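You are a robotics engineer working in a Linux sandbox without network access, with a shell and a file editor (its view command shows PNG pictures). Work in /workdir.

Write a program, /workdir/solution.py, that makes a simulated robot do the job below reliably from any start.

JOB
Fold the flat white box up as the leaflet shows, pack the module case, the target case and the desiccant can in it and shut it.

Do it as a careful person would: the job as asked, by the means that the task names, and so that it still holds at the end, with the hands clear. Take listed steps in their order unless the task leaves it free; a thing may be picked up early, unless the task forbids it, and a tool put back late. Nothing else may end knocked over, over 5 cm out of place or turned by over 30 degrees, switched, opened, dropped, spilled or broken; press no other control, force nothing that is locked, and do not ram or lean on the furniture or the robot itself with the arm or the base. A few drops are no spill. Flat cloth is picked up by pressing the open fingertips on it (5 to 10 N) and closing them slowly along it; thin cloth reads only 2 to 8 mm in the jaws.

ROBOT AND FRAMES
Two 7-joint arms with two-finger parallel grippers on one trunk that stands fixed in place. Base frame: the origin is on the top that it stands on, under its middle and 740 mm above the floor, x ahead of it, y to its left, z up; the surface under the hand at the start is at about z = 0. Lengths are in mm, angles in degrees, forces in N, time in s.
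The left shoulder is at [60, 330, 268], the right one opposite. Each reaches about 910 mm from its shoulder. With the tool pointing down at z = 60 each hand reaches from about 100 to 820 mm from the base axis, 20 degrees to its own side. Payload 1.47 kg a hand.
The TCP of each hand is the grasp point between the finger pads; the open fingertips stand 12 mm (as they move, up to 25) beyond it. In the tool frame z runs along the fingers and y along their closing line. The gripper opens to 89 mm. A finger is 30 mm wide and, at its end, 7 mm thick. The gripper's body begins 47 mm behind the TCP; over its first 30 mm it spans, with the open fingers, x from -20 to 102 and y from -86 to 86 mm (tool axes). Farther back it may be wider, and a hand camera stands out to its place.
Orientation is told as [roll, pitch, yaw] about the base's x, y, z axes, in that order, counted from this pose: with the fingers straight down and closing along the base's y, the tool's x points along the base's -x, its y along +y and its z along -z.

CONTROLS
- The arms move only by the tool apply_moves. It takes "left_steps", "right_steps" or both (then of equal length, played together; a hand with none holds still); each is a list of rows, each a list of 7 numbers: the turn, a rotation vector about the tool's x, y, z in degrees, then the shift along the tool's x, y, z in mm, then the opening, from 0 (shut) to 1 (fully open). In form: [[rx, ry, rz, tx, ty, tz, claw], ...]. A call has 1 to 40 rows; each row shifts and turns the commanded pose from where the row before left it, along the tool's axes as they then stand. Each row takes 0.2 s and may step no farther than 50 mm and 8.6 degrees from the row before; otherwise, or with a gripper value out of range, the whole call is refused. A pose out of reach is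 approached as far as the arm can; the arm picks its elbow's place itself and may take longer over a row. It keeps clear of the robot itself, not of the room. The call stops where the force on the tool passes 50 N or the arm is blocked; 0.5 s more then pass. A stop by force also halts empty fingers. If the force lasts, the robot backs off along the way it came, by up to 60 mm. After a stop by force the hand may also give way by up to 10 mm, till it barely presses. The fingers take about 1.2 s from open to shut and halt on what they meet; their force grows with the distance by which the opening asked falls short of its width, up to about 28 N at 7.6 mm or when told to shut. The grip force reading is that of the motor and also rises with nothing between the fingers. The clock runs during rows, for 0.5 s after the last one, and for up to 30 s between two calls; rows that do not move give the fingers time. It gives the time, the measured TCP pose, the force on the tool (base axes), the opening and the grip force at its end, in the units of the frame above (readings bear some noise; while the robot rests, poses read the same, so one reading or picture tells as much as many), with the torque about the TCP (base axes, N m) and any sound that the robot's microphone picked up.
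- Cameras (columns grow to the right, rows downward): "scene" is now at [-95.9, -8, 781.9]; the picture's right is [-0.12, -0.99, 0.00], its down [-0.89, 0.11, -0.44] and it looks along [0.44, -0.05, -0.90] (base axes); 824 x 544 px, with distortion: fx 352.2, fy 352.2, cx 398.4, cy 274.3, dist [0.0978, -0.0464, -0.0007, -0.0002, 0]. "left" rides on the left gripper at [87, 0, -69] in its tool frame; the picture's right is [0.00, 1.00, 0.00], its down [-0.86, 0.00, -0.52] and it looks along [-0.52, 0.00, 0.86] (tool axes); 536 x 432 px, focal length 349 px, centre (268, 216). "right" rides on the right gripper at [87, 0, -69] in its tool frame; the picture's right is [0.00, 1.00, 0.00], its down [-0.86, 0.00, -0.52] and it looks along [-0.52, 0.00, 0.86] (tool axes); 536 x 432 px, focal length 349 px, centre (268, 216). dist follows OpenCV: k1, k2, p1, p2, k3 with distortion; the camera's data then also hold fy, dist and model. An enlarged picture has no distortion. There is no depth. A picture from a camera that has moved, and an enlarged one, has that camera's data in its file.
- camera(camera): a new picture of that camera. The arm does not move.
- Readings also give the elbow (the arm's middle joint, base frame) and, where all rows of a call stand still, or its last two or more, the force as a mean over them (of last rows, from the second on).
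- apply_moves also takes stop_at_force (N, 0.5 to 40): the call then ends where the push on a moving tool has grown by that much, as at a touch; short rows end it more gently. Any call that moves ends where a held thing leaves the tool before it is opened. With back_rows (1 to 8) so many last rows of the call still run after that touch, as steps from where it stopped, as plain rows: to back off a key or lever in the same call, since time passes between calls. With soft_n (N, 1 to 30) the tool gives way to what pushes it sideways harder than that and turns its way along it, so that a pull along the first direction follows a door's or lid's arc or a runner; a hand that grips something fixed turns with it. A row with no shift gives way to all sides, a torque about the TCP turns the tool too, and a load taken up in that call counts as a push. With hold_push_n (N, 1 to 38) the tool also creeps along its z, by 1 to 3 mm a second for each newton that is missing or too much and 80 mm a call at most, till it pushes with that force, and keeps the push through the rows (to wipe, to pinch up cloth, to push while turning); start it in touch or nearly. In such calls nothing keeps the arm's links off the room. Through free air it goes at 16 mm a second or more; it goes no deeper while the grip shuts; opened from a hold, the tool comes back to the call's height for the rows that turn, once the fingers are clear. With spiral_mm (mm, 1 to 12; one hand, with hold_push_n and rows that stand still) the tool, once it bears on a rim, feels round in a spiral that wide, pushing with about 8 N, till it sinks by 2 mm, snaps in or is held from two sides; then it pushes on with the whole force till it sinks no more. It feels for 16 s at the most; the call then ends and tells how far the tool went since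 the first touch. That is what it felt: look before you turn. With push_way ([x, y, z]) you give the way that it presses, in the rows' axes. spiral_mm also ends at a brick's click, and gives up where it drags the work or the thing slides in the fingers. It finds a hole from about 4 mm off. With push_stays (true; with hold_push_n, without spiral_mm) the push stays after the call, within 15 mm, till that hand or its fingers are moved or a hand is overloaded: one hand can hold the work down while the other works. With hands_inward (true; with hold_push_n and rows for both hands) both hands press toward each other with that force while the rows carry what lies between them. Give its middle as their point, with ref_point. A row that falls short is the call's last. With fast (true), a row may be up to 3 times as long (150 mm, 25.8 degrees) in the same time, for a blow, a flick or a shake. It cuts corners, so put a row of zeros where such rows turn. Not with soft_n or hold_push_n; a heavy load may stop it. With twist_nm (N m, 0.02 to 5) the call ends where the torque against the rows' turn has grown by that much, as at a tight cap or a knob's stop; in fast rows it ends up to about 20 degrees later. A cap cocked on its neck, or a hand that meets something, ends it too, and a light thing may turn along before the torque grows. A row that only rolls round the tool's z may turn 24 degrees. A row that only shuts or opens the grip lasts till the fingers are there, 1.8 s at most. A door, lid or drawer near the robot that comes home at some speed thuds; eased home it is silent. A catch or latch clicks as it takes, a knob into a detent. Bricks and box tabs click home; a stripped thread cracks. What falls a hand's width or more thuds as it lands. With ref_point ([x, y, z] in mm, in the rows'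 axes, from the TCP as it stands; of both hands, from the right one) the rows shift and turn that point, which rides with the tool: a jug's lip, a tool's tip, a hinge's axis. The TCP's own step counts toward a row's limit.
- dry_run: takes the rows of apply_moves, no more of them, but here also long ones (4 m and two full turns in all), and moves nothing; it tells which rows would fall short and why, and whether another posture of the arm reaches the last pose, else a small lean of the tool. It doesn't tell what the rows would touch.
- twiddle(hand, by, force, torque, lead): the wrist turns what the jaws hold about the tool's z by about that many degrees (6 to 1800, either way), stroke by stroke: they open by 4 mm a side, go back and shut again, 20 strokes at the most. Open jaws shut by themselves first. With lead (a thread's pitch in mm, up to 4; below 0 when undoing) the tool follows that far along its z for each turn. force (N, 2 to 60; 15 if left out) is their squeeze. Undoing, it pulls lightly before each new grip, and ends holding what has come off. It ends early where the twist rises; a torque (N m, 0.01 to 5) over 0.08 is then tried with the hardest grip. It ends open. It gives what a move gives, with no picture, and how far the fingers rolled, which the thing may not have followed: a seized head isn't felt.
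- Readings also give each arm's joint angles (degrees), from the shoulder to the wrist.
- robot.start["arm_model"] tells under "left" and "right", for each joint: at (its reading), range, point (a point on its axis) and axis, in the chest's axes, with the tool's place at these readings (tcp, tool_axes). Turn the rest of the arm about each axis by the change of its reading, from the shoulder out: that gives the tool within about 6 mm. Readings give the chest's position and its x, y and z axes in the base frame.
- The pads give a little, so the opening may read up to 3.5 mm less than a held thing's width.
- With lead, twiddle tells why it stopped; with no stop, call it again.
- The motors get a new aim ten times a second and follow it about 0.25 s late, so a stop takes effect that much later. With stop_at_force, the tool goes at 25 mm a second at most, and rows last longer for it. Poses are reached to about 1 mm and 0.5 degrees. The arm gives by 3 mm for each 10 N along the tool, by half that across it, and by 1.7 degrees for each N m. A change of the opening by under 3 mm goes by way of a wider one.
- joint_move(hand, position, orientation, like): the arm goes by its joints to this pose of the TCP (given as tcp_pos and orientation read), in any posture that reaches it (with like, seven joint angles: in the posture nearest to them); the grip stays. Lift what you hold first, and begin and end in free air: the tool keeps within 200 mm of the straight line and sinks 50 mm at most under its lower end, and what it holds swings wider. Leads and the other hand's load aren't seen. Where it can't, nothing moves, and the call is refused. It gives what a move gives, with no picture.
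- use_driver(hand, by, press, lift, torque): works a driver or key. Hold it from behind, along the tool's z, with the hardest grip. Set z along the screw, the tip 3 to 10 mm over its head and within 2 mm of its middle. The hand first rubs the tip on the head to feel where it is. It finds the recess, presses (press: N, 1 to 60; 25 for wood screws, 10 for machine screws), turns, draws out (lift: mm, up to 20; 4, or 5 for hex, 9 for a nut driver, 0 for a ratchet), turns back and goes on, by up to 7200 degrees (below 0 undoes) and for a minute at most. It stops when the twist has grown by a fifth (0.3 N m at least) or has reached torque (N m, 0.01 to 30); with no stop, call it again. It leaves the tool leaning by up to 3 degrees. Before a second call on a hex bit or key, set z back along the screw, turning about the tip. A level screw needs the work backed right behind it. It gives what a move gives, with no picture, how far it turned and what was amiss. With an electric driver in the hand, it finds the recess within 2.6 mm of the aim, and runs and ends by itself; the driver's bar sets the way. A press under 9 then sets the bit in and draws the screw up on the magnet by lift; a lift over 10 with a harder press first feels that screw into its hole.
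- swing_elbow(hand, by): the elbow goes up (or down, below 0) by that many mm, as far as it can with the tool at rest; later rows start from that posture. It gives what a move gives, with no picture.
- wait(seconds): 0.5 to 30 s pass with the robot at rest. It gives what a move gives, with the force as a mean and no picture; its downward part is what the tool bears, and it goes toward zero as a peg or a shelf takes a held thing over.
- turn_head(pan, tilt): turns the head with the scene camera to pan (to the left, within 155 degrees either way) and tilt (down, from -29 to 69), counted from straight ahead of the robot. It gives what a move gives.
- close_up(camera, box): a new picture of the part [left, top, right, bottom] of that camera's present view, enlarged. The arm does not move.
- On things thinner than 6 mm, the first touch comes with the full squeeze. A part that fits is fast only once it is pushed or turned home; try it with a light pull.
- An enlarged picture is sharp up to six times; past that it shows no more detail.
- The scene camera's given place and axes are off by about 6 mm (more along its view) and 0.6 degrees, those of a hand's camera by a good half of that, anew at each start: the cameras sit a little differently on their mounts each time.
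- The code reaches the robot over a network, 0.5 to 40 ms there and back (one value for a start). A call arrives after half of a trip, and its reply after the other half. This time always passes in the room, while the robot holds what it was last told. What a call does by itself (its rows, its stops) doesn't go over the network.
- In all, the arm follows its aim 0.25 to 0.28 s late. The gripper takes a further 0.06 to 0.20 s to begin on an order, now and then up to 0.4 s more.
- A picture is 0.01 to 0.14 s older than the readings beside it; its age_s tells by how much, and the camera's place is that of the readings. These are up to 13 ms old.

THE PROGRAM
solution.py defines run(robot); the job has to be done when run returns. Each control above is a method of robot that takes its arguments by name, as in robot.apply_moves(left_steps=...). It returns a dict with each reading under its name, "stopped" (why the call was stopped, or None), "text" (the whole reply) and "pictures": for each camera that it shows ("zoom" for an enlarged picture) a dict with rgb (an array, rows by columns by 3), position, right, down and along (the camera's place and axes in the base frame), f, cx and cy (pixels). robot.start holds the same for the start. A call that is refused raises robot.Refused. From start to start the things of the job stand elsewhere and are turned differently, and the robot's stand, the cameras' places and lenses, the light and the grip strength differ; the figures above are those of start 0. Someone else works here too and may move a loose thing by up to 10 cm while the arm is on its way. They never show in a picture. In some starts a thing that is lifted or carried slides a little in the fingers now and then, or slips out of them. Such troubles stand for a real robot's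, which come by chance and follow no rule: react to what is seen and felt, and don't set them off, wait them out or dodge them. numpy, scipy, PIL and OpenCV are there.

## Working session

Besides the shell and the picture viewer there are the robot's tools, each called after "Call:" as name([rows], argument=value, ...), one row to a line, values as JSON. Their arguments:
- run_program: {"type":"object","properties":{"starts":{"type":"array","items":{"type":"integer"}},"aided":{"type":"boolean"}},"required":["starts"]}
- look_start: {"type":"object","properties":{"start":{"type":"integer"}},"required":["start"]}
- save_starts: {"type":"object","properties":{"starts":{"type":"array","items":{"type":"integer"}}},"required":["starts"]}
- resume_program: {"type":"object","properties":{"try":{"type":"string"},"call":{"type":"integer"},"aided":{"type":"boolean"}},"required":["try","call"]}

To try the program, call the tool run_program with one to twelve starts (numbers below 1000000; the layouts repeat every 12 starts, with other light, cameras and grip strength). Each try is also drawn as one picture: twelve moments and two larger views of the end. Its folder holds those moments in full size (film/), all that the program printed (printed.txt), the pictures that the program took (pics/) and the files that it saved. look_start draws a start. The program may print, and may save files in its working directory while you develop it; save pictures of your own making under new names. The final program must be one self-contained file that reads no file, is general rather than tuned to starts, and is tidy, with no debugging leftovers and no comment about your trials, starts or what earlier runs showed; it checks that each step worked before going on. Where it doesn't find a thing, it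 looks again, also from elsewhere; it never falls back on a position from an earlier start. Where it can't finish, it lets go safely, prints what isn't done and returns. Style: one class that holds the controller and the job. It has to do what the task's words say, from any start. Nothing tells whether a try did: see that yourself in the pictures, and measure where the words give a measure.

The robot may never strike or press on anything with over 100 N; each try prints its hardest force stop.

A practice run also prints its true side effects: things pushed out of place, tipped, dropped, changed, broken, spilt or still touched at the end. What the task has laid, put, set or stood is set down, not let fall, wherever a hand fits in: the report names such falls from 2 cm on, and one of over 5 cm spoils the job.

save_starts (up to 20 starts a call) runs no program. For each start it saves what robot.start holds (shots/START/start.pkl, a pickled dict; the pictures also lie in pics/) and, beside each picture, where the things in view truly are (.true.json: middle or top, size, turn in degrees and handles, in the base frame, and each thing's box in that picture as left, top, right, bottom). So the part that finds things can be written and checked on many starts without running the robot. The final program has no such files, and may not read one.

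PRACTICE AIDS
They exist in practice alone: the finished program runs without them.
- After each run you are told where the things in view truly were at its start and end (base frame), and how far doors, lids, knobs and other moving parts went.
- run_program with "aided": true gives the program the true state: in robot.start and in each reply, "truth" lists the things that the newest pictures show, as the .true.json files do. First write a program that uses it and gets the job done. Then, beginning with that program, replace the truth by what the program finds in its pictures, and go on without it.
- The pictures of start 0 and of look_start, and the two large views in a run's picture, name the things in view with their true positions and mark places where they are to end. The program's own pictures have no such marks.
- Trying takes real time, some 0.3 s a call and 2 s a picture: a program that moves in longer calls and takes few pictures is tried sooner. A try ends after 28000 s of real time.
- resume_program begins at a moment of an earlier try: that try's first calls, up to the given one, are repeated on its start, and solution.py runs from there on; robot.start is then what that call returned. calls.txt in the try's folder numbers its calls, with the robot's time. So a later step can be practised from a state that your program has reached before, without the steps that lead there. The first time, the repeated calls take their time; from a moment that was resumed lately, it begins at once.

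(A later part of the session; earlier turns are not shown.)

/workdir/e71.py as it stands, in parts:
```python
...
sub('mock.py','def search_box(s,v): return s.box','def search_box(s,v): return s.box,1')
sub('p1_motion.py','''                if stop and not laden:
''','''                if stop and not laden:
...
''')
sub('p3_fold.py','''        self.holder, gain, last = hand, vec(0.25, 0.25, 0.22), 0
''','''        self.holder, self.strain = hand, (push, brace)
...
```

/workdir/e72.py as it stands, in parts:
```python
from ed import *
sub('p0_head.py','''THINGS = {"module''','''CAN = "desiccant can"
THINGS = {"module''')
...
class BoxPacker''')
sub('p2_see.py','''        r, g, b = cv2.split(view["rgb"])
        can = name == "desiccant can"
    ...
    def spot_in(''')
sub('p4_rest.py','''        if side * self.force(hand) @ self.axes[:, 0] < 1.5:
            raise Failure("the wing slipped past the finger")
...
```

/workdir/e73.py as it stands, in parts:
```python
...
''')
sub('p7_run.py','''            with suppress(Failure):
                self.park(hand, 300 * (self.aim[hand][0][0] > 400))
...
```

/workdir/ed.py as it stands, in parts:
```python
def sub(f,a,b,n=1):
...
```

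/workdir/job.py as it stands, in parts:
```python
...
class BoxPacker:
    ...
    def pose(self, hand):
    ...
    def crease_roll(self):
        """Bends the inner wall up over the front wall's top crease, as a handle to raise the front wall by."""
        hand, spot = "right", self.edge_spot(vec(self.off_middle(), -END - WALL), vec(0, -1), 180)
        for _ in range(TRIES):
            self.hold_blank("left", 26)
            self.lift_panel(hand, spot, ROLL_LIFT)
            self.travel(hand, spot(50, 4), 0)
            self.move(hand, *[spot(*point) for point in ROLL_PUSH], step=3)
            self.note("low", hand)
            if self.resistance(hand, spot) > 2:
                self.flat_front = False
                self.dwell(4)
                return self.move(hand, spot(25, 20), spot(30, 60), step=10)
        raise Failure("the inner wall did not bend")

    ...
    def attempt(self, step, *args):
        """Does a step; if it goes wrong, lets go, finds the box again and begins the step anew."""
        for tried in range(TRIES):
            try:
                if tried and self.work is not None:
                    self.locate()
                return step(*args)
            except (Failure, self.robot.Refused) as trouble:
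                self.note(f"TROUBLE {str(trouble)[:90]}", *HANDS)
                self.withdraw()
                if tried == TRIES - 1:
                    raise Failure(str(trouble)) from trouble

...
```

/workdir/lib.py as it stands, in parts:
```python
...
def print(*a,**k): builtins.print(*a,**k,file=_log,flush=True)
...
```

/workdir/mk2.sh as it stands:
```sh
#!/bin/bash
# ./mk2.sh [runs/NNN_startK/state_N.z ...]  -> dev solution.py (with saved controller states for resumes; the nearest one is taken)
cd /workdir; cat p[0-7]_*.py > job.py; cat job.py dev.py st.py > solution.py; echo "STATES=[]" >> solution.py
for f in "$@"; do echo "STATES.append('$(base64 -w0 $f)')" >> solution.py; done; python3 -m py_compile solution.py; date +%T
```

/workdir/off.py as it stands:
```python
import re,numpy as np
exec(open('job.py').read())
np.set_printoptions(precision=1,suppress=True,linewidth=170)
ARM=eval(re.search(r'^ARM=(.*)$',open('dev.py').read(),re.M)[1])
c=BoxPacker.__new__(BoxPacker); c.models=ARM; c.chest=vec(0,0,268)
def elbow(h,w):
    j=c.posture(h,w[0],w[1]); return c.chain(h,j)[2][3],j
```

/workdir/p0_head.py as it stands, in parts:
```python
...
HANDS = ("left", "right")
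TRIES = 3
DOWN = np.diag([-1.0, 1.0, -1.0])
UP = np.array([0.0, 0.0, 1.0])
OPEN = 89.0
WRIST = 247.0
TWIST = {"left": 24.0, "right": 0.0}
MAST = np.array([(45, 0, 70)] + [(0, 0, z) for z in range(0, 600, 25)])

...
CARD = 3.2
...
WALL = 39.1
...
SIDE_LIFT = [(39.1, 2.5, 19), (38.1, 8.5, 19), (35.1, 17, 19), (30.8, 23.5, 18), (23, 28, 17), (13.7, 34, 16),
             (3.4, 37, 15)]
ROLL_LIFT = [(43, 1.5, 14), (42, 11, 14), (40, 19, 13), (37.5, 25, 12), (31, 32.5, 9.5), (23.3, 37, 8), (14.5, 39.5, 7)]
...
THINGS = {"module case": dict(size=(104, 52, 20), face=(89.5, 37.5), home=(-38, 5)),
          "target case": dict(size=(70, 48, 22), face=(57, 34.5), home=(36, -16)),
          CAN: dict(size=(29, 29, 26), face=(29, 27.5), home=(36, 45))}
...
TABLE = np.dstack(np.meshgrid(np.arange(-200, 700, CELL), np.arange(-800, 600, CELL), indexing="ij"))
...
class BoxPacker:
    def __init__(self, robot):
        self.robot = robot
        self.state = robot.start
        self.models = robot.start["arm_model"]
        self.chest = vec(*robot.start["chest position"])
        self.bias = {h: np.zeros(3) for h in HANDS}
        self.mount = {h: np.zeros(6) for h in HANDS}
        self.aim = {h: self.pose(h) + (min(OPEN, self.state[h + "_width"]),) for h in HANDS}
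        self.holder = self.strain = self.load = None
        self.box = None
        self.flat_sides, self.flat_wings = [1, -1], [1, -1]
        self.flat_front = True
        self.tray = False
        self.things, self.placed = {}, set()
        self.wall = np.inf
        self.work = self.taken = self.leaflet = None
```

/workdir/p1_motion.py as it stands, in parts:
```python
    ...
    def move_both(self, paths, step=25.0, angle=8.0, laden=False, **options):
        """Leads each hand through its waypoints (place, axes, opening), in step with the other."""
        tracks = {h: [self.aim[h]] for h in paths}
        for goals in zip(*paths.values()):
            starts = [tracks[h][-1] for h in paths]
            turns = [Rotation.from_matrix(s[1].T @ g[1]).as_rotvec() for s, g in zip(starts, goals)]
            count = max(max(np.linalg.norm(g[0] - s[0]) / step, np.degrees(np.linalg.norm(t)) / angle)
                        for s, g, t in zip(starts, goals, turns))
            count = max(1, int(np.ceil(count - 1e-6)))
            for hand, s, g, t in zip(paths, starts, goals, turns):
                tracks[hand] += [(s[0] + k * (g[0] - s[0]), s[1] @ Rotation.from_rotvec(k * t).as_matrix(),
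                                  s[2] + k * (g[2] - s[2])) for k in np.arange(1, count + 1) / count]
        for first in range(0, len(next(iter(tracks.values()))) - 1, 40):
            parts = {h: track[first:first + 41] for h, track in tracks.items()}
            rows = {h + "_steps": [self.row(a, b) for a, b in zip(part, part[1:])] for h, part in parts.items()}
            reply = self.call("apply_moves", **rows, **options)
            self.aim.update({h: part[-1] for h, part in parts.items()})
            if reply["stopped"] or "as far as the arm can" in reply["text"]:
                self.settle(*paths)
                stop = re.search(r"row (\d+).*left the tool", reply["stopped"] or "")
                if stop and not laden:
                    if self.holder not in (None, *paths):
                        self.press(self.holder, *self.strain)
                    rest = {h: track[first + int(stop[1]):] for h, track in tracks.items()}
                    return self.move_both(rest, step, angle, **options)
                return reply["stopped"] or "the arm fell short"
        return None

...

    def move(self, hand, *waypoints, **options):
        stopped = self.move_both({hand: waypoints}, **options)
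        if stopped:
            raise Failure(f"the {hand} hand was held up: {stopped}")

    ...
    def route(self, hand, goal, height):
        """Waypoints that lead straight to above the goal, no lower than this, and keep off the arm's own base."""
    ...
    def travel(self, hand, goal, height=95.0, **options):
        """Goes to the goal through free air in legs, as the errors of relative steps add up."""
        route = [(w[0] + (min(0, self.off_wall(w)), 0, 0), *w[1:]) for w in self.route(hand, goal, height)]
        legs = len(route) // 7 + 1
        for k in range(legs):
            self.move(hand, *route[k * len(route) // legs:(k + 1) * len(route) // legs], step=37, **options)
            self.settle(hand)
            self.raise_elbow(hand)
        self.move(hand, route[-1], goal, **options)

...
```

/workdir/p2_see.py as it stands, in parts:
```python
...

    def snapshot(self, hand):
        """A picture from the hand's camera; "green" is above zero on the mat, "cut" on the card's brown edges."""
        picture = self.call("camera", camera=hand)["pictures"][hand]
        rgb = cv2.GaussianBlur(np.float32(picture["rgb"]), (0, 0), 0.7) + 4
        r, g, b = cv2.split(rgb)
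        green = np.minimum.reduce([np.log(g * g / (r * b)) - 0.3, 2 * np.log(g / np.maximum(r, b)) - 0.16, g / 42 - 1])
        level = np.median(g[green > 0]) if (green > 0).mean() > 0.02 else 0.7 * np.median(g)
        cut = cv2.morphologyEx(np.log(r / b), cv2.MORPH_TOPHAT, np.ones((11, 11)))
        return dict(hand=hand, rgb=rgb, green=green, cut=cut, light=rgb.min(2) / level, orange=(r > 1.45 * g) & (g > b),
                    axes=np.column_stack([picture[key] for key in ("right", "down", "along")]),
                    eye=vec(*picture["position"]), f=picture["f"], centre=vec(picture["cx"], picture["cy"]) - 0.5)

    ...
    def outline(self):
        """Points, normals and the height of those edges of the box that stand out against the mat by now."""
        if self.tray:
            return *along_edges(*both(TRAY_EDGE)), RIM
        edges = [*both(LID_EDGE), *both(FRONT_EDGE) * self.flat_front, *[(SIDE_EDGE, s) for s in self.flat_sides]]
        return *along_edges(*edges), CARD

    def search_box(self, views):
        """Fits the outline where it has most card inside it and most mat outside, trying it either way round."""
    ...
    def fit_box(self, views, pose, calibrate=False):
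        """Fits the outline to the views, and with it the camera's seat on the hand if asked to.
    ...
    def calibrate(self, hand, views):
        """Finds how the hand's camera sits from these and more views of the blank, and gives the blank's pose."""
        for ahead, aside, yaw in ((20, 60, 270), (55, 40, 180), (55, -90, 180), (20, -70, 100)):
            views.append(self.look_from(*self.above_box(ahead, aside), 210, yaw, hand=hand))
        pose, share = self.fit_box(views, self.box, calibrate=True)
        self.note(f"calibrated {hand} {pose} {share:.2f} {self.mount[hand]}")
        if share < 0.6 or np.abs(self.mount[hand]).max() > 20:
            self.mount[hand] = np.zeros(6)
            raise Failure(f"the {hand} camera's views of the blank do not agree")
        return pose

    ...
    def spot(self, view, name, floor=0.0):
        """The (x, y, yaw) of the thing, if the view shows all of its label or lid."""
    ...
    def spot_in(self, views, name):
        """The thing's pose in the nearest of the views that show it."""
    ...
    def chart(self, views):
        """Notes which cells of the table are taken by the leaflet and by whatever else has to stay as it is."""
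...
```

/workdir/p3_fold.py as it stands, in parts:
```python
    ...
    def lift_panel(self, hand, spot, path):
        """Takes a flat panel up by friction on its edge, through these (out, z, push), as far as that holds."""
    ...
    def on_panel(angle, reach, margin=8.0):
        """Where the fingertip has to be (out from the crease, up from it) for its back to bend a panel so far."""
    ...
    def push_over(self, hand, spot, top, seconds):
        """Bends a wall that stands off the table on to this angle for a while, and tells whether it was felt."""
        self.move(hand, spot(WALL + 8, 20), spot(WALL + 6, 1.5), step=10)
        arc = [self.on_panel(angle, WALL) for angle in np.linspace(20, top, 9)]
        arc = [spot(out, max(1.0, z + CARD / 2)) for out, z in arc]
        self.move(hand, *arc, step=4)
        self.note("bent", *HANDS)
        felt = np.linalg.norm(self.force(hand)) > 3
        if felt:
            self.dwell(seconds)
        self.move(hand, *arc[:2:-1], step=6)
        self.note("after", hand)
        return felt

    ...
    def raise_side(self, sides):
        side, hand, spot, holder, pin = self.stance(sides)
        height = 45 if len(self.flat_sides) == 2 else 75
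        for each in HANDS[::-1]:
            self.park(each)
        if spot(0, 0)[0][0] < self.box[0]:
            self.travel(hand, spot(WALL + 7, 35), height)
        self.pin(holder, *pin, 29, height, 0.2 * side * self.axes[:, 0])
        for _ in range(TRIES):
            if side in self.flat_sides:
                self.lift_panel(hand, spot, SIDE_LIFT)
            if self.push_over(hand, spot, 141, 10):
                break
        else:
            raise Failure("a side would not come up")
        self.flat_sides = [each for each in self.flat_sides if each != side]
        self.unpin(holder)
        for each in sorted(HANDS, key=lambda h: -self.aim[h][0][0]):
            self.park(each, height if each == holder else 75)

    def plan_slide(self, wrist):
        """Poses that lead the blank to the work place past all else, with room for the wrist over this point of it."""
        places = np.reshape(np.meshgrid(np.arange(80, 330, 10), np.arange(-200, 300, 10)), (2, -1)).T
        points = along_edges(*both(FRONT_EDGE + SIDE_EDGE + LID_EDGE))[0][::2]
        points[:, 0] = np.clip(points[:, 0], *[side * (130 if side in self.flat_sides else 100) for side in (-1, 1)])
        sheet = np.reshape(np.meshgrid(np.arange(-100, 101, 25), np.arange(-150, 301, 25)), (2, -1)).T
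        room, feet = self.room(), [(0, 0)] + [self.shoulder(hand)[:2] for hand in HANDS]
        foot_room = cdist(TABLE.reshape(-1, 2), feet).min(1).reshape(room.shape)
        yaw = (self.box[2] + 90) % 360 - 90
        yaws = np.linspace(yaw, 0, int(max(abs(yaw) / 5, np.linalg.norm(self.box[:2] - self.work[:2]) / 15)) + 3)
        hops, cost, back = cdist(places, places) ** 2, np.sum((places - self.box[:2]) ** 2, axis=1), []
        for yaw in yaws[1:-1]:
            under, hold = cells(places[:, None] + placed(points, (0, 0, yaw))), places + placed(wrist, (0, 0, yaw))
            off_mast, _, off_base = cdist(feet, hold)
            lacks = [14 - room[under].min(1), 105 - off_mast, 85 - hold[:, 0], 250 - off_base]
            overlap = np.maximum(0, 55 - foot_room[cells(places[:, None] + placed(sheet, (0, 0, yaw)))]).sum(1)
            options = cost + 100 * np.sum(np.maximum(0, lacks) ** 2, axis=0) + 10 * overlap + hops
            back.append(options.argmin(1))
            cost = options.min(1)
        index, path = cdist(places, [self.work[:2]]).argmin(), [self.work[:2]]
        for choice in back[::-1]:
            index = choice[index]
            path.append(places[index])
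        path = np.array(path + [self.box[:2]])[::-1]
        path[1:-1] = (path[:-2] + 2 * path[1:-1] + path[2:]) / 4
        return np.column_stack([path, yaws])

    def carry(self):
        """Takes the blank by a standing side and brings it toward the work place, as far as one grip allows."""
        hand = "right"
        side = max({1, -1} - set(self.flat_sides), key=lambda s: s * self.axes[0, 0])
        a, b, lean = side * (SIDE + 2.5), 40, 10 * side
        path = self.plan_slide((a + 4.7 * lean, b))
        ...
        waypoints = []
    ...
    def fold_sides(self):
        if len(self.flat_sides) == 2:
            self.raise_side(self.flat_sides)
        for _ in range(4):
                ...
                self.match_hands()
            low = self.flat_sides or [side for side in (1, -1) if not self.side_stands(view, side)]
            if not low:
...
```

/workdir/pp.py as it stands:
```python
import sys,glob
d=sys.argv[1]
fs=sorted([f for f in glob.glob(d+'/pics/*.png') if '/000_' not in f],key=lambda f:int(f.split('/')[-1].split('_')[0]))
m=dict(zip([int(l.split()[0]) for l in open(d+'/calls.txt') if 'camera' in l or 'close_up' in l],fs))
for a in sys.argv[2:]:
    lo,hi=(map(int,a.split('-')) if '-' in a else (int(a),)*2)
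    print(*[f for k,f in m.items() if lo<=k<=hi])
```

```bash
cd /workdir && python3 - <<'E'
from ed import *
sub('p0_head.py','''MAST = np''','''WHITE = np.array([1.02, 1.0, 0.91])
MAST = np''')
sub('p0_head.py','''        self.aim = {h: self.pose(h)''','''        self.whites = {h: [] for h in HANDS}
        self.aim = {h: self.pose(h)''')
sub('p0_head.py','''        self.flat_sides, self.flat_wings = [1, -1], [1, -1]
''','''        self.untouched_sides, self.low_sides, self.flat_wings = {1, -1}, {1, -1}, {1, -1}
''')
sub('p2_see.py','''        rgb = cv2.GaussianBlur(np.float32(picture["rgb"]), (0, 0), 0.7) + 4
''','''        rgb = self.balanced(hand, cv2.GaussianBlur(np.float32(picture["rgb"]), (0, 0), 0.7) + 4)
''')
sub('p2_see.py','''    def snapshot(self, hand):''','''    def balanced(self, hand, rgb):
        """Takes the camera's colour cast out of a picture, judging it by the palest parts of all its pictures."""
        pale = rgb.min(2)
        white = np.median(rgb[pale >= np.percentile(pale, 98)], axis=0)
        self.whites[hand].append(white / white[1])
        return rgb * np.float32(WHITE / np.median(self.whites[hand], axis=0))

    def snapshot(self, hand):''')
sub('p2_see.py','for s in self.flat_sides]','for s in self.untouched_sides]')
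sub('p3_fold.py','height = 45 if len(self.flat_sides) == 2 else 75','height = 45 if len(self.untouched_sides) == 2 else 75')
sub('p3_fold.py','''        for _ in range(TRIES):
            if side in self.flat_sides:
                self.lift_panel(hand, spot, SIDE_LIFT)
''','''        for tried in range(TRIES):
            if tried or side in self.untouched_sides:
                self.untouched_sides.discard(side)
                self.lift_panel(hand, spot, SIDE_LIFT)
''')
sub('p3_fold.py','''        self.flat_sides = [each for each in self.flat_sides if each != side]
''','''        self.low_sides.discard(side)
''')
sub('p3_fold.py','130 if side in self.flat_sides','130 if side in self.low_sides')
sub('p3_fold.py','{1, -1} - set(self.flat_sides)','{1, -1} - self.low_sides')
sub('p3_fold.py','''        if len(self.flat_sides) == 2:
            self.raise_side(self.flat_sides)''','''        if len(self.low_sides) == 2:
            self.raise_side(self.low_sides)''')
sub('p3_fold.py','low = self.flat_sides or','low = self.low_sides or')
sub('p3_fold.py','spot(WALL + 6, 1.5)','spot(WALL + 6, 3)')
sub('p3_fold.py','max(1.0, z + CARD / 2)','max(2.5, z + CARD / 2)')
sub('p4_rest.py','''                self.flat_front = False
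''','')
sub('p4_rest.py','''            self.lift_panel(hand, spot, ROLL_LIFT)
''','''            self.flat_front = False
            self.lift_panel(hand, spot, ROLL_LIFT)
''')
E
grep -n flat_sides p*.py; ./mk2.sh; grep -h -E "\] (rest|raised)" runs/068_*/log.txt | sed -E 's/F\[.*\|//; s/[A-Z]+\? //g' | cut -c1-110 | awk '/raised/{print; next} {print}' | sort -k3,3 | awk '{$1="";$2="";print}' | head -50; python3 - <<'E'
exec(open('/workdir/job.py').read())
for top in (141,96):
    print([(round(a),*np.round(BoxPacker.on_panel(a,WALL)+(0,1.6),1)) for a in np.linspace(20,top,9)[:5]])
E
```

```text
02:49:23
  raised | LS=77 RS=77 LF=88 RF=82 RB=81 FW=38 WT=58 [247, 16, 1] -1.0 0
  raised | LS=77 RS=78 LF=85 RF=83 LB=86 RB=83 FW=39 WT=58 [247, 14, 1] 1.0 0
  raised | LS=77 RS=78 LF=86 RF=81 LB=87 RB=85 FW=38 WT=58 [242, 13, 1] 0.0 0
  raised | LS=77 RS=77 LF=84 RF=84 LB=86 RB=82 FW=38 WT=58 [246, 17, 1] 0.0 0
  raised | LS=77 RS=78 LF=85 RF=83 LB=86 RB=81 FW=39 WT=59 [244, 17, 1] 0.0 0
  raised | LS=79 RS=77 LF=83 RF=84 LB=83 RB=83 FW=40 WT=58 [248, 17, 1] -2.0 0
  raised | LS=77 RS=78 LF=85 RF=84 LB=82 RB=85 FW=28 WT=70 [246, 25, 1] 0.0 0
  raised | LS=77 RS=78 LF=87 RF=84 LB=85 RB=81 FW=39 WT=58 [221, 31, 1] 0.0 0
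  raised | LS=77 RS=78 LF=89 RF=81 RB=81 FW=39 WT=57 [246, 18, 1] 0.0 0
  raised | LS=77 RS=76 LF=85 RF=84 LB=84 RB=81 FW=39 WT=59 [244, 15, 1] 0.0 0
  raised | LS=78 RS=77 LF=84 RF=83 LB=84 RB=84 FW=38 WT=58 [245, 15, 1] 0.0 0
  raised | LS=76 RS=78 LF=85 RF=82 LB=84 RB=79 FW=36 WT=59 [244, 30, 1] 0.0 0
  rest r at[-141.6 59.5 32.1] LS=47 RS=2 [164, 175, 2] 174.0 0
  rest l at[-140. 56.6 28.1] LS=44 [214, 250, 2] 179.0 0
  rest r at[-138.6 29.7 34.5] LS=45 RS=80 [243, 13, 2] 0.0 0
  rest r at[-140.8 29.8 35.7] LS=45 RS=79 [246, 14, 2] 1.0 0
  rest l at[-139.4 -57.6 37.2] LS=43 RS=79 [247, 16, 2] 0.0 0
  rest l at[-140.5 -58.3 35.6] RS=80 [246, 16, 2] -1.0 0
  rest l at[-139.3 -58.6 35.8] LS=45 RS=80 [246, 17, 2] 0.0 0
  rest r at[-138.5 -1.9 34.4] LS=43 RS=80 [246, 26, 2] 0.0 0
  rest r at[-139.9 29.5 36.8] LS=47 RS=80 [245, 19, 2] 0.0 0
  rest l at[138.9 -57. 30.2] LS=79 RS=50 [243, 16, 2] 0.0 0
  rest l at[-140.4 -58.5 36.2] LS=46 RS=80 [247, 17, 2] -1.0 0
  rest l at[139.9 -57.4 29.3] LS=80 RS=50 [243, 15, 2] 0.0 0
  rest l at[138.9 -59.2 30.4] LS=80 RS=50 LB=6 [219, 31, 2] 0.0 0
  rest l at[140. -57.4 31.1] LS=80 RS=51 [244, 16, 2] 0.0 0
  rest l at[143.1 -0.1 30.6] LS=80 RS=51 [243, 30, 2] 1.0 0
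  rest r at[ 9.2 -179. 38.9] LS=77 RS=78 LF=88 RF=82 RB=82 WT=26 [247, 16, 1] 0.0 0
  rest r at[ 7.9 -177.7 39.8] LS=77 RS=78 LF=85 RF=83 LB=86 RB=83 WT=27 [246, 14, 1] 1.0 0
  rest r at[ 13.5 -178.7 40.4] LS=77 RS=78 LF=86 RF=81 LB=87 RB=85 WT=26 [243, 13, 1] 0.0 0
  rest r at[ 9.5 -177.9 39.6] LS=77 RS=77 LF=84 RF=84 LB=86 RB=82 WT=25 [246, 18, 1] -1.0 0
  rest r at[ 9.9 -178.4 39.5] LS=77 RS=78 LF=85 RF=84 LB=82 RB=85 WT=20 [246, 26, 1] 0.0 0
  rest r at[ 13.2 -177.8 38.3] LS=77 RS=78 LF=85 RF=83 LB=86 RB=81 WT=25 [244, 16, 1] 0.0 0
  rest r at[ 5.9 -180.6 40.8] LS=79 RS=77 LF=83 RF=84 LB=83 RB=83 WT=20 [248, 17, 1] -2.0 0
  rest r at[ 25.3 -177.9 39.1] LS=77 RS=78 LF=88 RF=84 LB=85 RB=81 WT=25 [220, 31, 1] 0.0 0
  rest r at[ 8.3 -177.7 39. ] LS=77 RS=78 LF=89 RF=81 RB=81 WT=24 [246, 18, 1] 0.0 0
  rest r at[ 11.1 -177.8 38.5] LS=77 RS=76 LF=85 RF=84 LB=84 RB=81 WT=25 [244, 15, 1] 0.0 0
  rest r at[ 10.8 -176.1 39.7] LS=78 RS=77 LF=84 RF=83 LB=84 RB=84 WT=27 [244, 16, 1] 0.0 0
  rest r at[ 10.3 -176.6 40. ] LS=76 RS=78 LF=85 RF=82 LB=84 RB=79 WT=25 [244, 30, 1] 0.0 0
  rest l at[141.9 -56.4 31.9] RS=44 [160, 161, 2] 17.0 0
  rest l at[139.7 0.4 33.1] RS=45 [195, 20, 2] 36.0 0
  rest l at[-140.4 27.5 30.2] LS=44 [176, 149, 2] -161.0 0
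  rest r at[-138.6 31.2 30.4] LS=48 [139, 169, 2] -176.0 0
  rest r at[138.7 -4. 30.2] RS=45 [175, -139, 2] 37.0 0
  rest l at[139.9 59. 33.4] RS=46 [214, -83, 2] 35.0 0
  rest l at[138.9 -29.8 34. ] RS=45 [177, 50, 2] 47.0 0
  rest r at[-139.8 -0.8 31.9] LS=51 [215, 29, 2] 167.0 0
  rest r at[139.5 1.1 32.4] RS=49 [132, 174, 2] -7.0 0
  rest r at[139. 58.2 29.7] RS=47 [151, 61, 2] 4.0 0
[(20, np.float64(42.9), np.float64(-1.1)), (35, np.float64(37.8), np.float64(8.0)), (50, np.float64(30.5), np.float64(15.6)), (65, np.float64(21.6), np.float64(21.1)), (80, np.float64(11.7), np.float64(24.1))]
[(20, np.float64(42.9), np.float64(-1.1)), (30, np.float64(39.9), np.float64(4.8)), (39, np.float64(36.1), np.float64(10.1)), (48, np.float64(31.5), np.float64(14.8)), (58, np.float64(26.1), np.float64(18.7))]
```

```bash
cd /workdir && cat > svtest.py <<'E'
from off import *
import glob,json,sys
BoxPacker.note=lambda *a:None
def load(f,mod):
    p=json.load(open(f[:-3]+'json')); p['rgb']=np.uint8(np.clip(mod(np.float32(cv2.imread(f)[...,::-1])),0,255)); return p
def fresh():
    class R: start={'arm_model':ARM,'chest position':[0,0,268],**{h+k:v for h in HANDS for k,v in(('_tcp_pos',[0,0,0]),('_orientation',[0,0,0]),('_width',89))}}
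    return BoxPacker(R)
rng=np.random.default_rng(0)
MODS={'id':lambda x:x,'red':lambda x:x*(1.2,.9,.78),'blue':lambda x:x*(.78,.95,1.25),'green':lambda x:x*(.85,1.1,.85),'mag':lambda x:x*(1.1,.85,1.1),'dark':lambda x:x*.5,'bright':lambda x:x*1.6,'blur':lambda x:cv2.GaussianBlur(x,(0,0),1.6),'noise':lambda x:x+rng.normal(0,6,x.shape)}
if __name__=='__main__':
  for d in sys.argv[2:]:
    for m in sys.argv[1].split(','):
        c=fresh(); F=sorted(glob.glob(d+'/pics/*right.png'))[1:10]; V=[]
        for f in F:
            c.call=lambda *a,**k:{'pictures':{'right':load(f,MODS[m])}}; V.append(c.snapshot('right'))
        c.box,sh=c.search_box(V[:5]); pose,share=c.fit_box(V,c.box,calibrate=True); c.box=pose
        c.things={n:c.spot_in(V,n) for n in THINGS}; miss=[n for n in THINGS if c.things[n] is None]; c.things={n:p for n,p in c.things.items() if p is not None}
        c.chart(V)
        print(d[5:],m,pose,f'{sh:.2f} {share:.2f}',np.median(c.whites['right'],0)*100,[sum(c.spot(v,n) is not None for v in V) for n in THINGS],'wall',c.wall,'taken',c.taken[(TABLE[...,0]<600)&(abs(TABLE[...,1]+150)<400)].sum(),flush=True)
E
(timeout 500 python3 svtest.py id runs/069_start7[2-7] > /tmp/a.txt 2>&1 &  timeout 500 python3 svtest.py id runs/069_start7[89] runs/069_start8* > /tmp/b.txt 2>&1; wait); cat /tmp/a.txt /tmp/b.txt
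(timeout 250 python3 svtest.py red,blue,green,mag,dark,bright,blur,noise runs/069_start72 > /tmp/a.txt 2>&1 &  timeout 250 python3 svtest.py red,blue,green,mag,dark,bright,blur,noise runs/069_start77 > /tmp/b.txt 2>&1; wait); cat /tmp/a.txt /tmp/b.txt
```

```text
069_start72 id [140.  168.6 183.8] 0.84 0.84 [ 99.4 100.   95.9] [2, 3, 3] wall 648.0 taken 23055
069_start73 id [ 175.  -137.2   37. ] 0.81 0.88 [101.7 100.   94.6] [2, 4, 1] wall 646.0 taken 22033
069_start74 id [177.4 147.6 199.2] 0.93 0.94 [102.2 100.   90.8] [1, 3, 4] wall 648.0 taken 22008
069_start75 id [214.1 -82.5  34.9] 0.91 0.92 [104.1 100.   89.6] [3, 4, 2] wall 646.0 taken 17547
069_start76 id [159.1 159.6  17.6] 0.84 0.89 [104.8 100.   87.1] [2, 4, 4] wall 646.0 taken 18171
069_start77 id [152.4  61.3   4.2] 0.74 0.82 [102.7 100.   92.1] [2, 3, 3] wall 648.0 taken 19078
069_start78 id [131.7 173.3  -6.7] 0.74 0.85 [136.9 100.   79.5] [1, 4, 2] wall 646.0 taken 22151
069_start79 id [214.1  27.7 167.5] 1.00 1.00 [104.1 100.   89. ] [3, 3, 5] wall 646.0 taken 21989
069_start80 id [162.6 175.7 174. ] 0.83 0.84 [ 96.2 100.   96.5] [5, 3, 2] wall 644.0 taken 22000
069_start81 id [178.   49.2  46.7] 0.69 0.70 [104.7 100.   91. ] [4, 3, 2] wall 646.0 taken 24325
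069_start82 id [213.8 248.8 179.5] 0.86 0.92 [101.  100.   89.8] [4, 2, 4] wall 646.0 taken 27618
069_start83 id [193.5  21.   36.5] 0.84 0.84 [104.6 100.   90.8] [2, 1, 4] wall 646.0 taken 22227
069_start72 red [140.  168.6 183.8] 0.84 0.84 [131.9 100.   83.4] [2, 3, 3] wall 648.0 taken 23068
069_start72 blue [140.  168.6 183.8] 0.84 0.84 [ 82.  100.  125.4] [2, 3, 4] wall 648.0 taken 23070
069_start72 green [140.  168.6 183.8] 0.84 0.84 [ 77.2 100.   74.5] [2, 3, 4] wall 646.0 taken 23067
069_start72 mag [140.  168.5 183.8] 0.84 0.85 [128.1 100.  123.5] [2, 3, 3] wall 648.0 taken 23070
069_start72 dark [140.  168.5 183.8] 0.80 0.80 [ 99.4 100.   96. ] [2, 3, 3] wall 646.0 taken 23884
069_start72 bright [140.  168.6 183.8] 0.84 0.85 [100. 100. 100.] [2, 3, 3] wall 648.0 taken 23037
069_start72 blur [140.  168.6 183.8] 0.84 0.84 [ 99.5 100.   95.9] [2, 3, 3] wall 646.0 taken 23072
069_start72 noise [140.  168.6 183.8] 0.84 0.85 [ 99.5 100.   96.3] [2, 3, 3] wall 648.0 taken 23104
069_start77 red [152.4  61.3   4.2] 0.74 0.82 [136.2 100.   80.1] [2, 3, 3] wall 648.0 taken 19155
069_start77 blue [152.4  61.3   4.2] 0.74 0.82 [ 84.7 100.  120.4] [2, 3, 3] wall 648.0 taken 19131
069_start77 green [152.4  61.3   4.2] 0.74 0.82 [ 79.9 100.   71.6] [2, 3, 3] wall 648.0 taken 19076
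069_start77 mag [152.4  61.3   4.2] 0.74 0.82 [132.2 100.  118.4] [2, 3, 3] wall 648.0 taken 19147
069_start77 dark [152.4  61.    4.2] 0.73 0.77 [102.7 100.   92.3] [2, 3, 3] wall 644.0 taken 19815
069_start77 bright [152.4  61.3   4.2] 0.74 0.82 [100.  100.   99.7] [2, 3, 1] wall 648.0 taken 19080
069_start77 blur [152.3  61.4   4.2] 0.77 0.82 [102.8 100.   92. ] [2, 3, 3] wall 648.0 taken 19082
069_start77 noise [152.4  61.3   4.2] 0.74 0.83 [102.7 100.   92.7] [2, 3, 3] wall 648.0 taken 19081
```

```bash
cd /workdir && cat > cs.py <<'E'
import sys
d,r=sys.argv[1:3]; lo,hi=map(int,r.split('-'))
L=[l.split() for l in open(f'{d}/calls.txt') if l[0].isdigit()]
print(' '.join(f"{L[i][0]}:{L[i][3][:2]}{float(L[i][1])-float(L[i-1][1]):.1f}" for i in range(lo-1,min(hi,len(L)))))
E
python3 cs.py runs/069_start81 585-690; python3 pp.py runs/069_start81 585-700; python3 mont.py /tmp/m.png 4 0.5 $(python3 pp.py runs/069_start81 585-700 | tr ' ' '\n' | grep right | head -16)
```

```text
585:ap0.9 586:sw0.9 587:ap0.9 588:ap1.7 589:ap4.8 590:ap1.2 591:ap1.9 592:ap1.7 593:sw0.8 594:ap2.0 595:ap0.9 596:ca0.0 597:ap2.1 598:ap1.7 599:sw1.0 600:ap3.0 601:sw1.4 602:ap1.2 603:ca0.0 604:ap1.0 605:ap2.9 606:ap1.8 607:ap1.3 608:ap1.3 609:ap0.9 610:ap1.2 611:ap2.2 612:ap1.4 613:ap1.9 614:ap1.3 615:ap1.2 616:ap1.3 617:ap0.9 618:ap1.2 619:ap2.8 620:sw1.2 621:ap2.2 622:sw1.2 623:ap1.8 624:sw1.0 625:ap1.0 626:jo0.9 627:ap1.6 628:ap1.7 629:ap1.0 630:ca0.0 631:ap1.2 632:ap0.9 633:ca0.1 634:ap1.9 635:ap1.7 636:ap2.1 637:ap1.1 638:ca0.1 639:ap2.1 640:ap2.0 641:ap1.5 642:sw1.2 643:ap0.9 644:ca0.1 645:ap1.8 646:ap1.8 647:sw0.9 648:ap1.1 649:ca0.0 650:ap1.0 651:ap2.9 652:ap1.9 653:ap1.9 654:ap1.7 655:ap1.7 656:ap1.8 657:ap0.9 658:ap2.7 659:sw0.8 660:ap0.9 661:ca0.1 662:ca0.0 663:ca0.1 664:ap1.7 665:sw0.8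 666:ap0.9 667:ap1.8 668:ap4.6 669:ap1.1 670:ap1.2 671:ap1.8 672:sw0.8 673:ap1.6 674:sw0.8 675:ap1.5 676:sw0.9 677:ap0.9 678:ca0.0 679:ap2.2 680:ap2.3 681:ap1.5 682:ap2.3 683:ap2.3 684:ap1.5 685:sw0.8 686:ap1.4 687:sw0.8 688:ap1.1 689:ca0.0 690:ap1.0
runs/069_start81/pics/653_right.png runs/069_start81/pics/660_right.png runs/069_start81/pics/688_right.png runs/069_start81/pics/691_right.png runs/069_start81/pics/696_right.png runs/069_start81/pics/702_right.png runs/069_start81/pics/707_right.png runs/069_start81/pics/719_left.png runs/069_start81/pics/720_right.png runs/069_start81/pics/721_right.png runs/069_start81/pics/737_right.png runs/069_start81/pics/748_right.png
```

View /tmp/m.png

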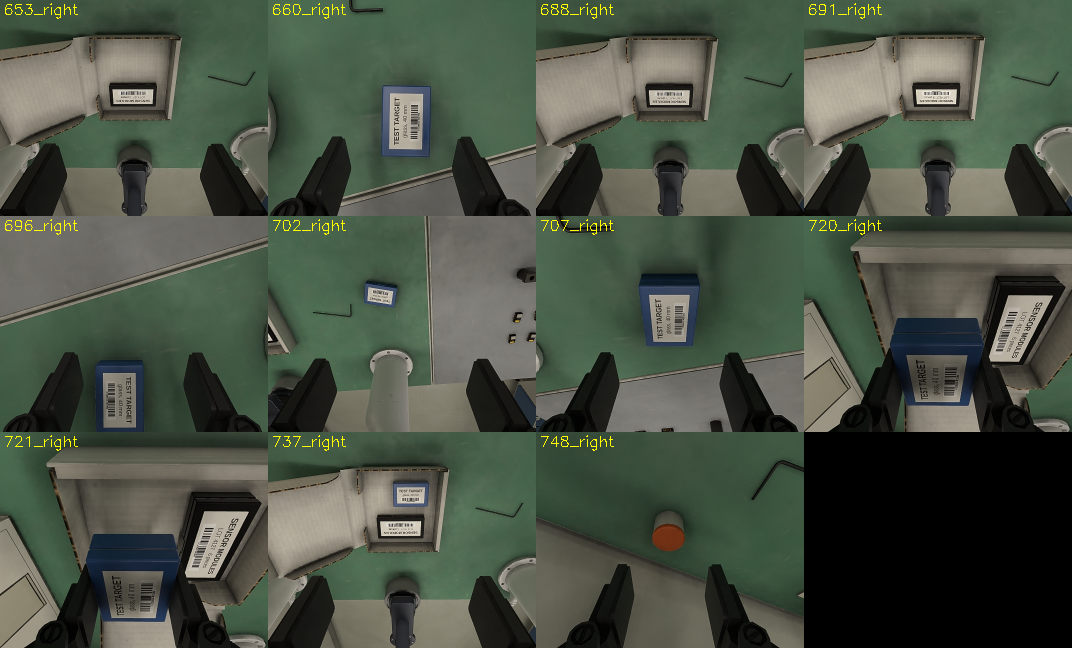

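```bash
cd /workdir && python3 - <<'E'
from ed import *
sub('p0_head.py','''TRIES = 3
''','''TRIES = 3
ATTEMPTS = 5
FELL_SHORT = "the arm fell short"
''')
sub('p1_motion.py','reply["stopped"] or "the arm fell short"','reply["stopped"] or FELL_SHORT')
sub('p1_motion.py','''    def move(self, hand, *waypoints, **options):
        stopped = self.move_both({hand: waypoints}, **options)
        if stopped:
''','''    def move(self, hand, *waypoints, loosely=False, **options):
        stopped = self.move_both({hand: waypoints}, **options)
        if stopped and not (loosely and stopped == FELL_SHORT):
''')
sub('p1_motion.py','''            self.move(hand, *route[k * len(route) // legs:(k + 1) * len(route) // legs], step=37, **options)
''','''            leg = route[k * len(route) // legs:(k + 1) * len(route) // legs]
            self.move(hand, *leg, loosely=True, step=37, **options)
''')
s=open('p7_run.py').read().replace('TRIES','ATTEMPTS'); open('p7_run.py','w').write(s)
sub('p2_see.py','if share < 0.6 or','if share < 0.5 or')
E
./mk2.sh; timeout 280 python3 mock.py 1 2>&1 | tail -12 | cut -c1-200; python3 final.py; cp solution.py final_v2.py
```

```text
02:50:56
    bend_wing/fetch_lid l arms -3 [301. -33. 228.]
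    fold_wing/bend_wing l J3 -10 [173.  -5. 184.]
    fold_wing/bend_wing l arms -24 [335.  -5. 184.]
    fold_wing/fetch_lid l J3 -6 [301.   4. 229.]
    stage/fold_wing l J3 -24 [357.  17. 183.]
    fold_wing/park l J3 -3 [327.  28. 257.]
    locate/look_from r speed -3 [256. -86.  67.]
    stage/fold_wing l arms -7 [198.   7. 229.]
    pick/skirt r leaf -6 [ 543. -319.  120.]
    pick/take r leaf -5 [ 575. -319.   77.]
    take/feel r leaf -5 [ 575. -319.   32.]
    stage/shut r speed -6 [ 270. -123.   55.]
1482 lines; longest 120
```

Call:
run_program(starts=[73,78,84,86,87,88,89,91,92,93,94,95], aided=false)

```text
start 73: the program ran to its end; ended at 1140 s after 724 calls; force stops 0; side effects: none; picture: runs/074_start73/film.png
truly, at the start (base frame, mm): flat white box middle [175.0, -138.0, 2.0], turned 37.0 degrees; module case middle [255.0, -564.0, 10.0], turned 169.0 degrees; flat white box inside top [174.0, -137.0, 3.0], turned 37.0 degrees; target case middle [280.0, -410.0, 11.0], turned -169.0 degrees; desiccant can middle [579.0, -316.0, 14.0], turned 58.0 degrees; leaflet middle [503.0, -39.0, 133.0], turned -87.0 degrees; flat white box right side middle [260.0, -74.0, 2.0], turned to 0.0 degrees (shut 90.0, open 0.0); flat white box right front ear middle [321.0, -156.0, 2.0], turned to 0.0 degrees (shut 90.0, open 0.0); flat white box right back ear middle [199.0, 6.0, 2.0], turned to 0.0 degrees (shut 90.0, open 0.0); test socket middle [100.0, -979.0, 6.0], turned -95.0 degrees; test socket middle [182.0, -979.0, 6.0], turned -84.0 degrees; flat white box front wall middle [236.0, -219.0, 2.0], turned to -0.0 degrees (shut 90.0, open 0.0); flat white box wall top middle [250.0, -237.0, 2.0], turned to 0.0 degrees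 (shut 90.0, open 0.0); flat white box inner wall middle [263.0, -255.0, 2.0], turned to 0.0 degrees (shut 90.0, open 0.0); flat white box back wall middle [114.0, -57.0, 2.0], turned to -0.0 degrees (shut 90.0, open 0.0); flat white box right lid wing middle [132.0, 79.0, 2.0], turned to 0.0 degrees (shut 90.0, open 0.0)
truly, at the end (base frame, mm): flat white box middle [256.0, 1.0, 2.0], turned 0.0 degrees; flat white box inside top [256.0, 2.0, 3.0], turned 0.0 degrees; target case middle [293.0, -15.0, 14.0], turned 90.0 degrees; desiccant can middle [295.0, 50.0, 17.0], turned 104.0 degrees; flat white box wall top middle [255.0, -78.0, 41.0], turned to 84.7 degrees (shut 90.0, open 0.0); flat white box front wall middle [255.0, -81.0, 21.0], turned to 89.2 degrees (shut 90.0, open 0.0); flat white box inner wall middle [255.0, -74.0, 22.0], turned to 94.3 degrees (shut 90.0, open 0.0); flat white box lid flap middle [255.0, -69.0, 25.0], turned to 86.0 degrees (shut 90.0, open 0.0); hex key middle [352.0, -382.0, 2.0], turned -115.0 degrees; leaflet middle [503.0, -39.0, 133.0], turned -87.0 degrees; flat white box right side middle [342.0, 1.0, 21.0], turned to 89.0 degrees (shut 90.0, open 0.0); flat white box right lid wing middle [335.0, 5.0, 26.0], turned to 99.7 degrees (shut 90.0, open 0.0); flat white box lid middle [256.0, 8.0, 40.0], turned to 93.3 degrees (shut 90.0, open 0.0); flat white box right back ear middle [320.0, 79.0, 21.0], turned to 89.4 degrees (shut 90.0, open 0.0); flat white box back wall middle [256.0, 83.0, 21.0], turned to 86.8 degrees (shut 90.0, open 0.0); flat white box left lid wing middle [175.0, 6.0, 26.0], turned to 93.7 degrees (shut 90.0, open 0.0)
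truly, parts that move: flat white box right side turns from 90 (shut) to 0 (open) degrees: 0 at the start, 0 to 135.9 on the way, 89 at the end; flat white box right front ear turns from 90 (shut) to 0 (open) degrees: 0 at the start, -3.4 to 143.5 on the way, 89.5 at the end; flat white box right back ear turns from 90 (shut) to 0 (open) degrees: 0 at the start, -3.3 to 144.3 on the way, 89.4 at the end; flat white box front wall turns from 90 (shut) to 0 (open) degrees: -0 at the start, -0.1 to 93.6 on the way, 89.2 at the end; flat white box wall top turns from 90 (shut) to 0 (open) degrees: 0 at the start, 0 to 127.5 on the way, 84.7 at the end; flat white box inner wall turns from 90 (shut) to 0 (open) degrees: 0 at the start, -3.6 to 108.4 on the way, 94.3 at the end; flat white box back wall turns from 90 (shut) to 0 (open) degrees: -0 at the start, -2.2 to 90.6 on the way, 86.8 at the end; flat white box right lid wing turns from 90 (shut) to 0 (open) degrees: 0 at the start, 0 to 172 on the way, 99.7 at the end
The box is folded, packed and shut.

start 78: the program ran to its end; ended at 1212 s after 771 calls; force stops 0; side effects: none; picture: runs/074_start78/film.png
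truly, at the start (base frame, mm): flat white box middle [132.0, 174.0, 2.0], turned -7.0 degrees; module case middle [563.0, -504.0, 10.0], turned -82.0 degrees; flat white box inside top [132.0, 176.0, 3.0], turned -7.0 degrees; target case middle [432.0, -290.0, 11.0], turned 116.0 degrees; leaflet middle [498.0, 17.0, 133.0], turned -89.0 degrees; hex key middle [499.0, -352.0, 1.0], turned -78.0 degrees; flat white box right front ear middle [225.0, 60.0, 2.0], turned to 0.0 degrees (shut 90.0, open 0.0); flat white box right side middle [238.0, 162.0, 2.0], turned to 0.0 degrees (shut 90.0, open 0.0)
truly, at the end (base frame, mm): flat white box middle [255.0, 0.0, 2.0], turned 0.0 degrees; flat white box inside top [255.0, 2.0, 3.0], turned 0.0 degrees; target case middle [293.0, -16.0, 14.0], turned 90.0 degrees; desiccant can middle [292.0, 49.0, 17.0], turned -156.0 degrees; flat white box wall top middle [255.0, -78.0, 41.0], turned to 86.5 degrees (shut 90.0, open 0.0); flat white box right front ear middle [318.0, -78.0, 21.0], turned to 89.5 degrees (shut 90.0, open 0.0); flat white box front wall middle [255.0, -82.0, 21.0], turned to 89.2 degrees (shut 90.0, open 0.0); flat white box lid flap middle [255.0, -70.0, 27.0], turned to 86.4 degrees (shut 90.0, open 0.0); flat white box inner wall middle [255.0, -75.0, 22.0], turned to 92.5 degrees (shut 90.0, open 0.0); flat white box right lid wing middle [335.0, 4.0, 27.0], turned to 100.2 degrees (shut 90.0, open 0.0); flat white box right side middle [342.0, 0.0, 21.0], turned to 88.9 degrees (shut 90.0, open 0.0); flat white box lid middle [255.0, 7.0, 41.0], turned to 92.7 degrees (shut 90.0, open 0.0); hex key middle [259.0, -412.0, 2.0], turned -104.0 degrees; flat white box right back ear middle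 [320.0, 79.0, 21.0], turned to 89.2 degrees (shut 90.0, open 0.0); flat white box back wall middle [256.0, 83.0, 21.0], turned to 86.8 degrees (shut 90.0, open 0.0); leaflet middle [498.0, 17.0, 133.0], turned -89.0 degrees
truly, parts that move: flat white box right front ear turns from 90 (shut) to 0 (open) degrees: 0 at the start, -2.9 to 140.9 on the way, 89.5 at the end; flat white box right side turns from 90 (shut) to 0 (open) degrees: 0 at the start, 0 to 135.7 on the way, 88.9 at the end; flat white box right lid wing turns from 90 (shut) to 0 (open) degrees: 0 at the start, -0.4 to 172 on the way, 100.2 at the end; flat white box right back ear turns from 90 (shut) to 0 (open) degrees: 0 at the start, -2.9 to 141.9 on the way, 89.2 at the end; flat white box lid turns from 90 (shut) to 0 (open) degrees: 0 at the start, -3.4 to 92.7 on the way, 92.7 at the end; flat white box back wall turns from 90 (shut) to 0 (open) degrees: -0 at the start, -2.3 to 90.7 on the way, 86.8 at the end; flat white box inner wall turns from 90 (shut) to 0 (open) degrees: 0 at the start, -2.7 to 109.4 on the way, 92.5 at the end; flat white box wall top turns from 90 (shut) to 0 (open) degrees: 0 at the start, 0 to 125.2 on the way, 86.5 at the end
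Beginning a step anew because the right hand was held up: stopped in row 6 (right hand): the held thing left the tool; the commanded pose is now the measured one.
The box is folded, packed and shut.

start 84: the program ran to its end; ended at 1145 s after 729 calls; force stops 0; side effects: none; picture: runs/074_start84/film.png
truly, at the start (base frame, mm): flat white box middle [139.0, 170.0, 2.0], turned -176.0 degrees; module case middle [517.0, -288.0, 10.0], turned -38.0 degrees; flat white box inside top [140.0, 168.0, 3.0], turned -176.0 degrees; target case middle [329.0, -383.0, 11.0], turned -169.0 degrees; desiccant can middle [308.0, -312.0, 14.0], turned -43.0 degrees; leaflet middle [448.0, 248.0, 133.0], turned -84.0 degrees; flat white box left back ear middle [252.0, 77.0, 2.0], turned to 0.0 degrees (shut 90.0, open 0.0); flat white box left lid wing middle [249.0, -23.0, 2.0], turned to 0.0 degrees (shut 90.0, open 0.0); flat white box left side middle [245.0, 177.0, 2.0], turned to 0.0 degrees (shut 90.0, open 0.0); hex key middle [499.0, -152.0, 1.0], turned -78.0 degrees; hex key middle [259.0, -212.0, 2.0], turned -104.0 degrees; flat white box back wall middle [146.0, 69.0, 2.0], turned to -0.0 degrees (shut 90.0, open 0.0); flat white box lid middle [153.0, -27.0, 2.0], turned to 0.0 degrees (shut 90.0, open 0.0); flat white box lid flap middle [159.0, -118.0, 2.0], turned to 0.0 degrees (shut 90.0, open 0.0); flat white box left front ear middle [238.0, 279.0, 2.0], turned to 0.0 degrees (shut 90.0, open 0.0)
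truly, at the end (base frame, mm): flat white box middle [254.0, 0.0, 2.0], turned 0.0 degrees; target case middle [292.0, -17.0, 14.0], turned -90.0 degrees; desiccant can middle [291.0, 48.0, 17.0], turned -40.0 degrees; leaflet middle [448.0, 248.0, 133.0], turned -84.0 degrees; hex key middle [259.0, -212.0, 2.0], turned -104.0 degrees; flat white box wall top middle [254.0, -79.0, 41.0], turned to 84.8 degrees (shut 90.0, open 0.0); flat white box front wall middle [254.0, -82.0, 21.0], turned to 89.2 degrees (shut 90.0, open 0.0); flat white box inner wall middle [254.0, -75.0, 22.0], turned to 94.1 degrees (shut 90.0, open 0.0); flat white box lid flap middle [254.0, -71.0, 26.0], turned to 86.2 degrees (shut 90.0, open 0.0); hex key middle [499.0, -152.0, 1.0], turned -78.0 degrees; flat white box right side middle [341.0, -1.0, 21.0], turned to 88.9 degrees (shut 90.0, open 0.0); flat white box right lid wing middle [334.0, 4.0, 26.0], turned to 100.0 degrees (shut 90.0, open 0.0); flat white box lid middle [254.0, 7.0, 41.0], turned to 93.0 degrees (shut 90.0, open 0.0); flat white box right back ear middle [319.0, 78.0, 21.0], turned to 89.4 degrees (shut 90.0, open 0.0); flat white box back wall middle [255.0, 82.0, 21.0], turned to 86.8 degrees (shut 90.0, open 0.0); flat white box left side middle [167.0, 0.0, 21.0], turned to 88.9 degrees (shut 90.0, open 0.0)
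truly, parts that move: flat white box left back ear turns from 90 (shut) to 0 (open) degrees: 0 at the start, -1.6 to 147 on the way, 89.4 at the end; flat white box left lid wing turns from 90 (shut) to 0 (open) degrees: 0 at the start, 0 to 172 on the way, 100.1 at the end; flat white box left side turns from 90 (shut) to 0 (open) degrees: 0 at the start, -0.1 to 135 on the way, 88.9 at the end; flat white box back wall turns from 90 (shut) to 0 (open) degrees: -0 at the start, -2.5 to 90.6 on the way, 86.8 at the end; flat white box lid turns from 90 (shut) to 0 (open) degrees: 0 at the start, -3.4 to 93 on the way, 93 at the end; flat white box lid flap turns from 90 (shut) to 0 (open) degrees: 0 at the start, -0.5 to 106.5 on the way, 86.2 at the end; flat white box left front ear turns from 90 (shut) to 0 (open) degrees: 0 at the start, -1.6 to 146.5 on the way, 89.5 at the end; flat white box inner wall turns from 90 (shut) to 0 (open) degrees: 0 at the start, -2.2 to 108.9 on the way, 94.1 at the end
The box is folded, packed and shut.

start 86: the program ran to its end; ended at 1135 s after 706 calls; force stops 0; side effects: none; picture: runs/074_start86/film.png
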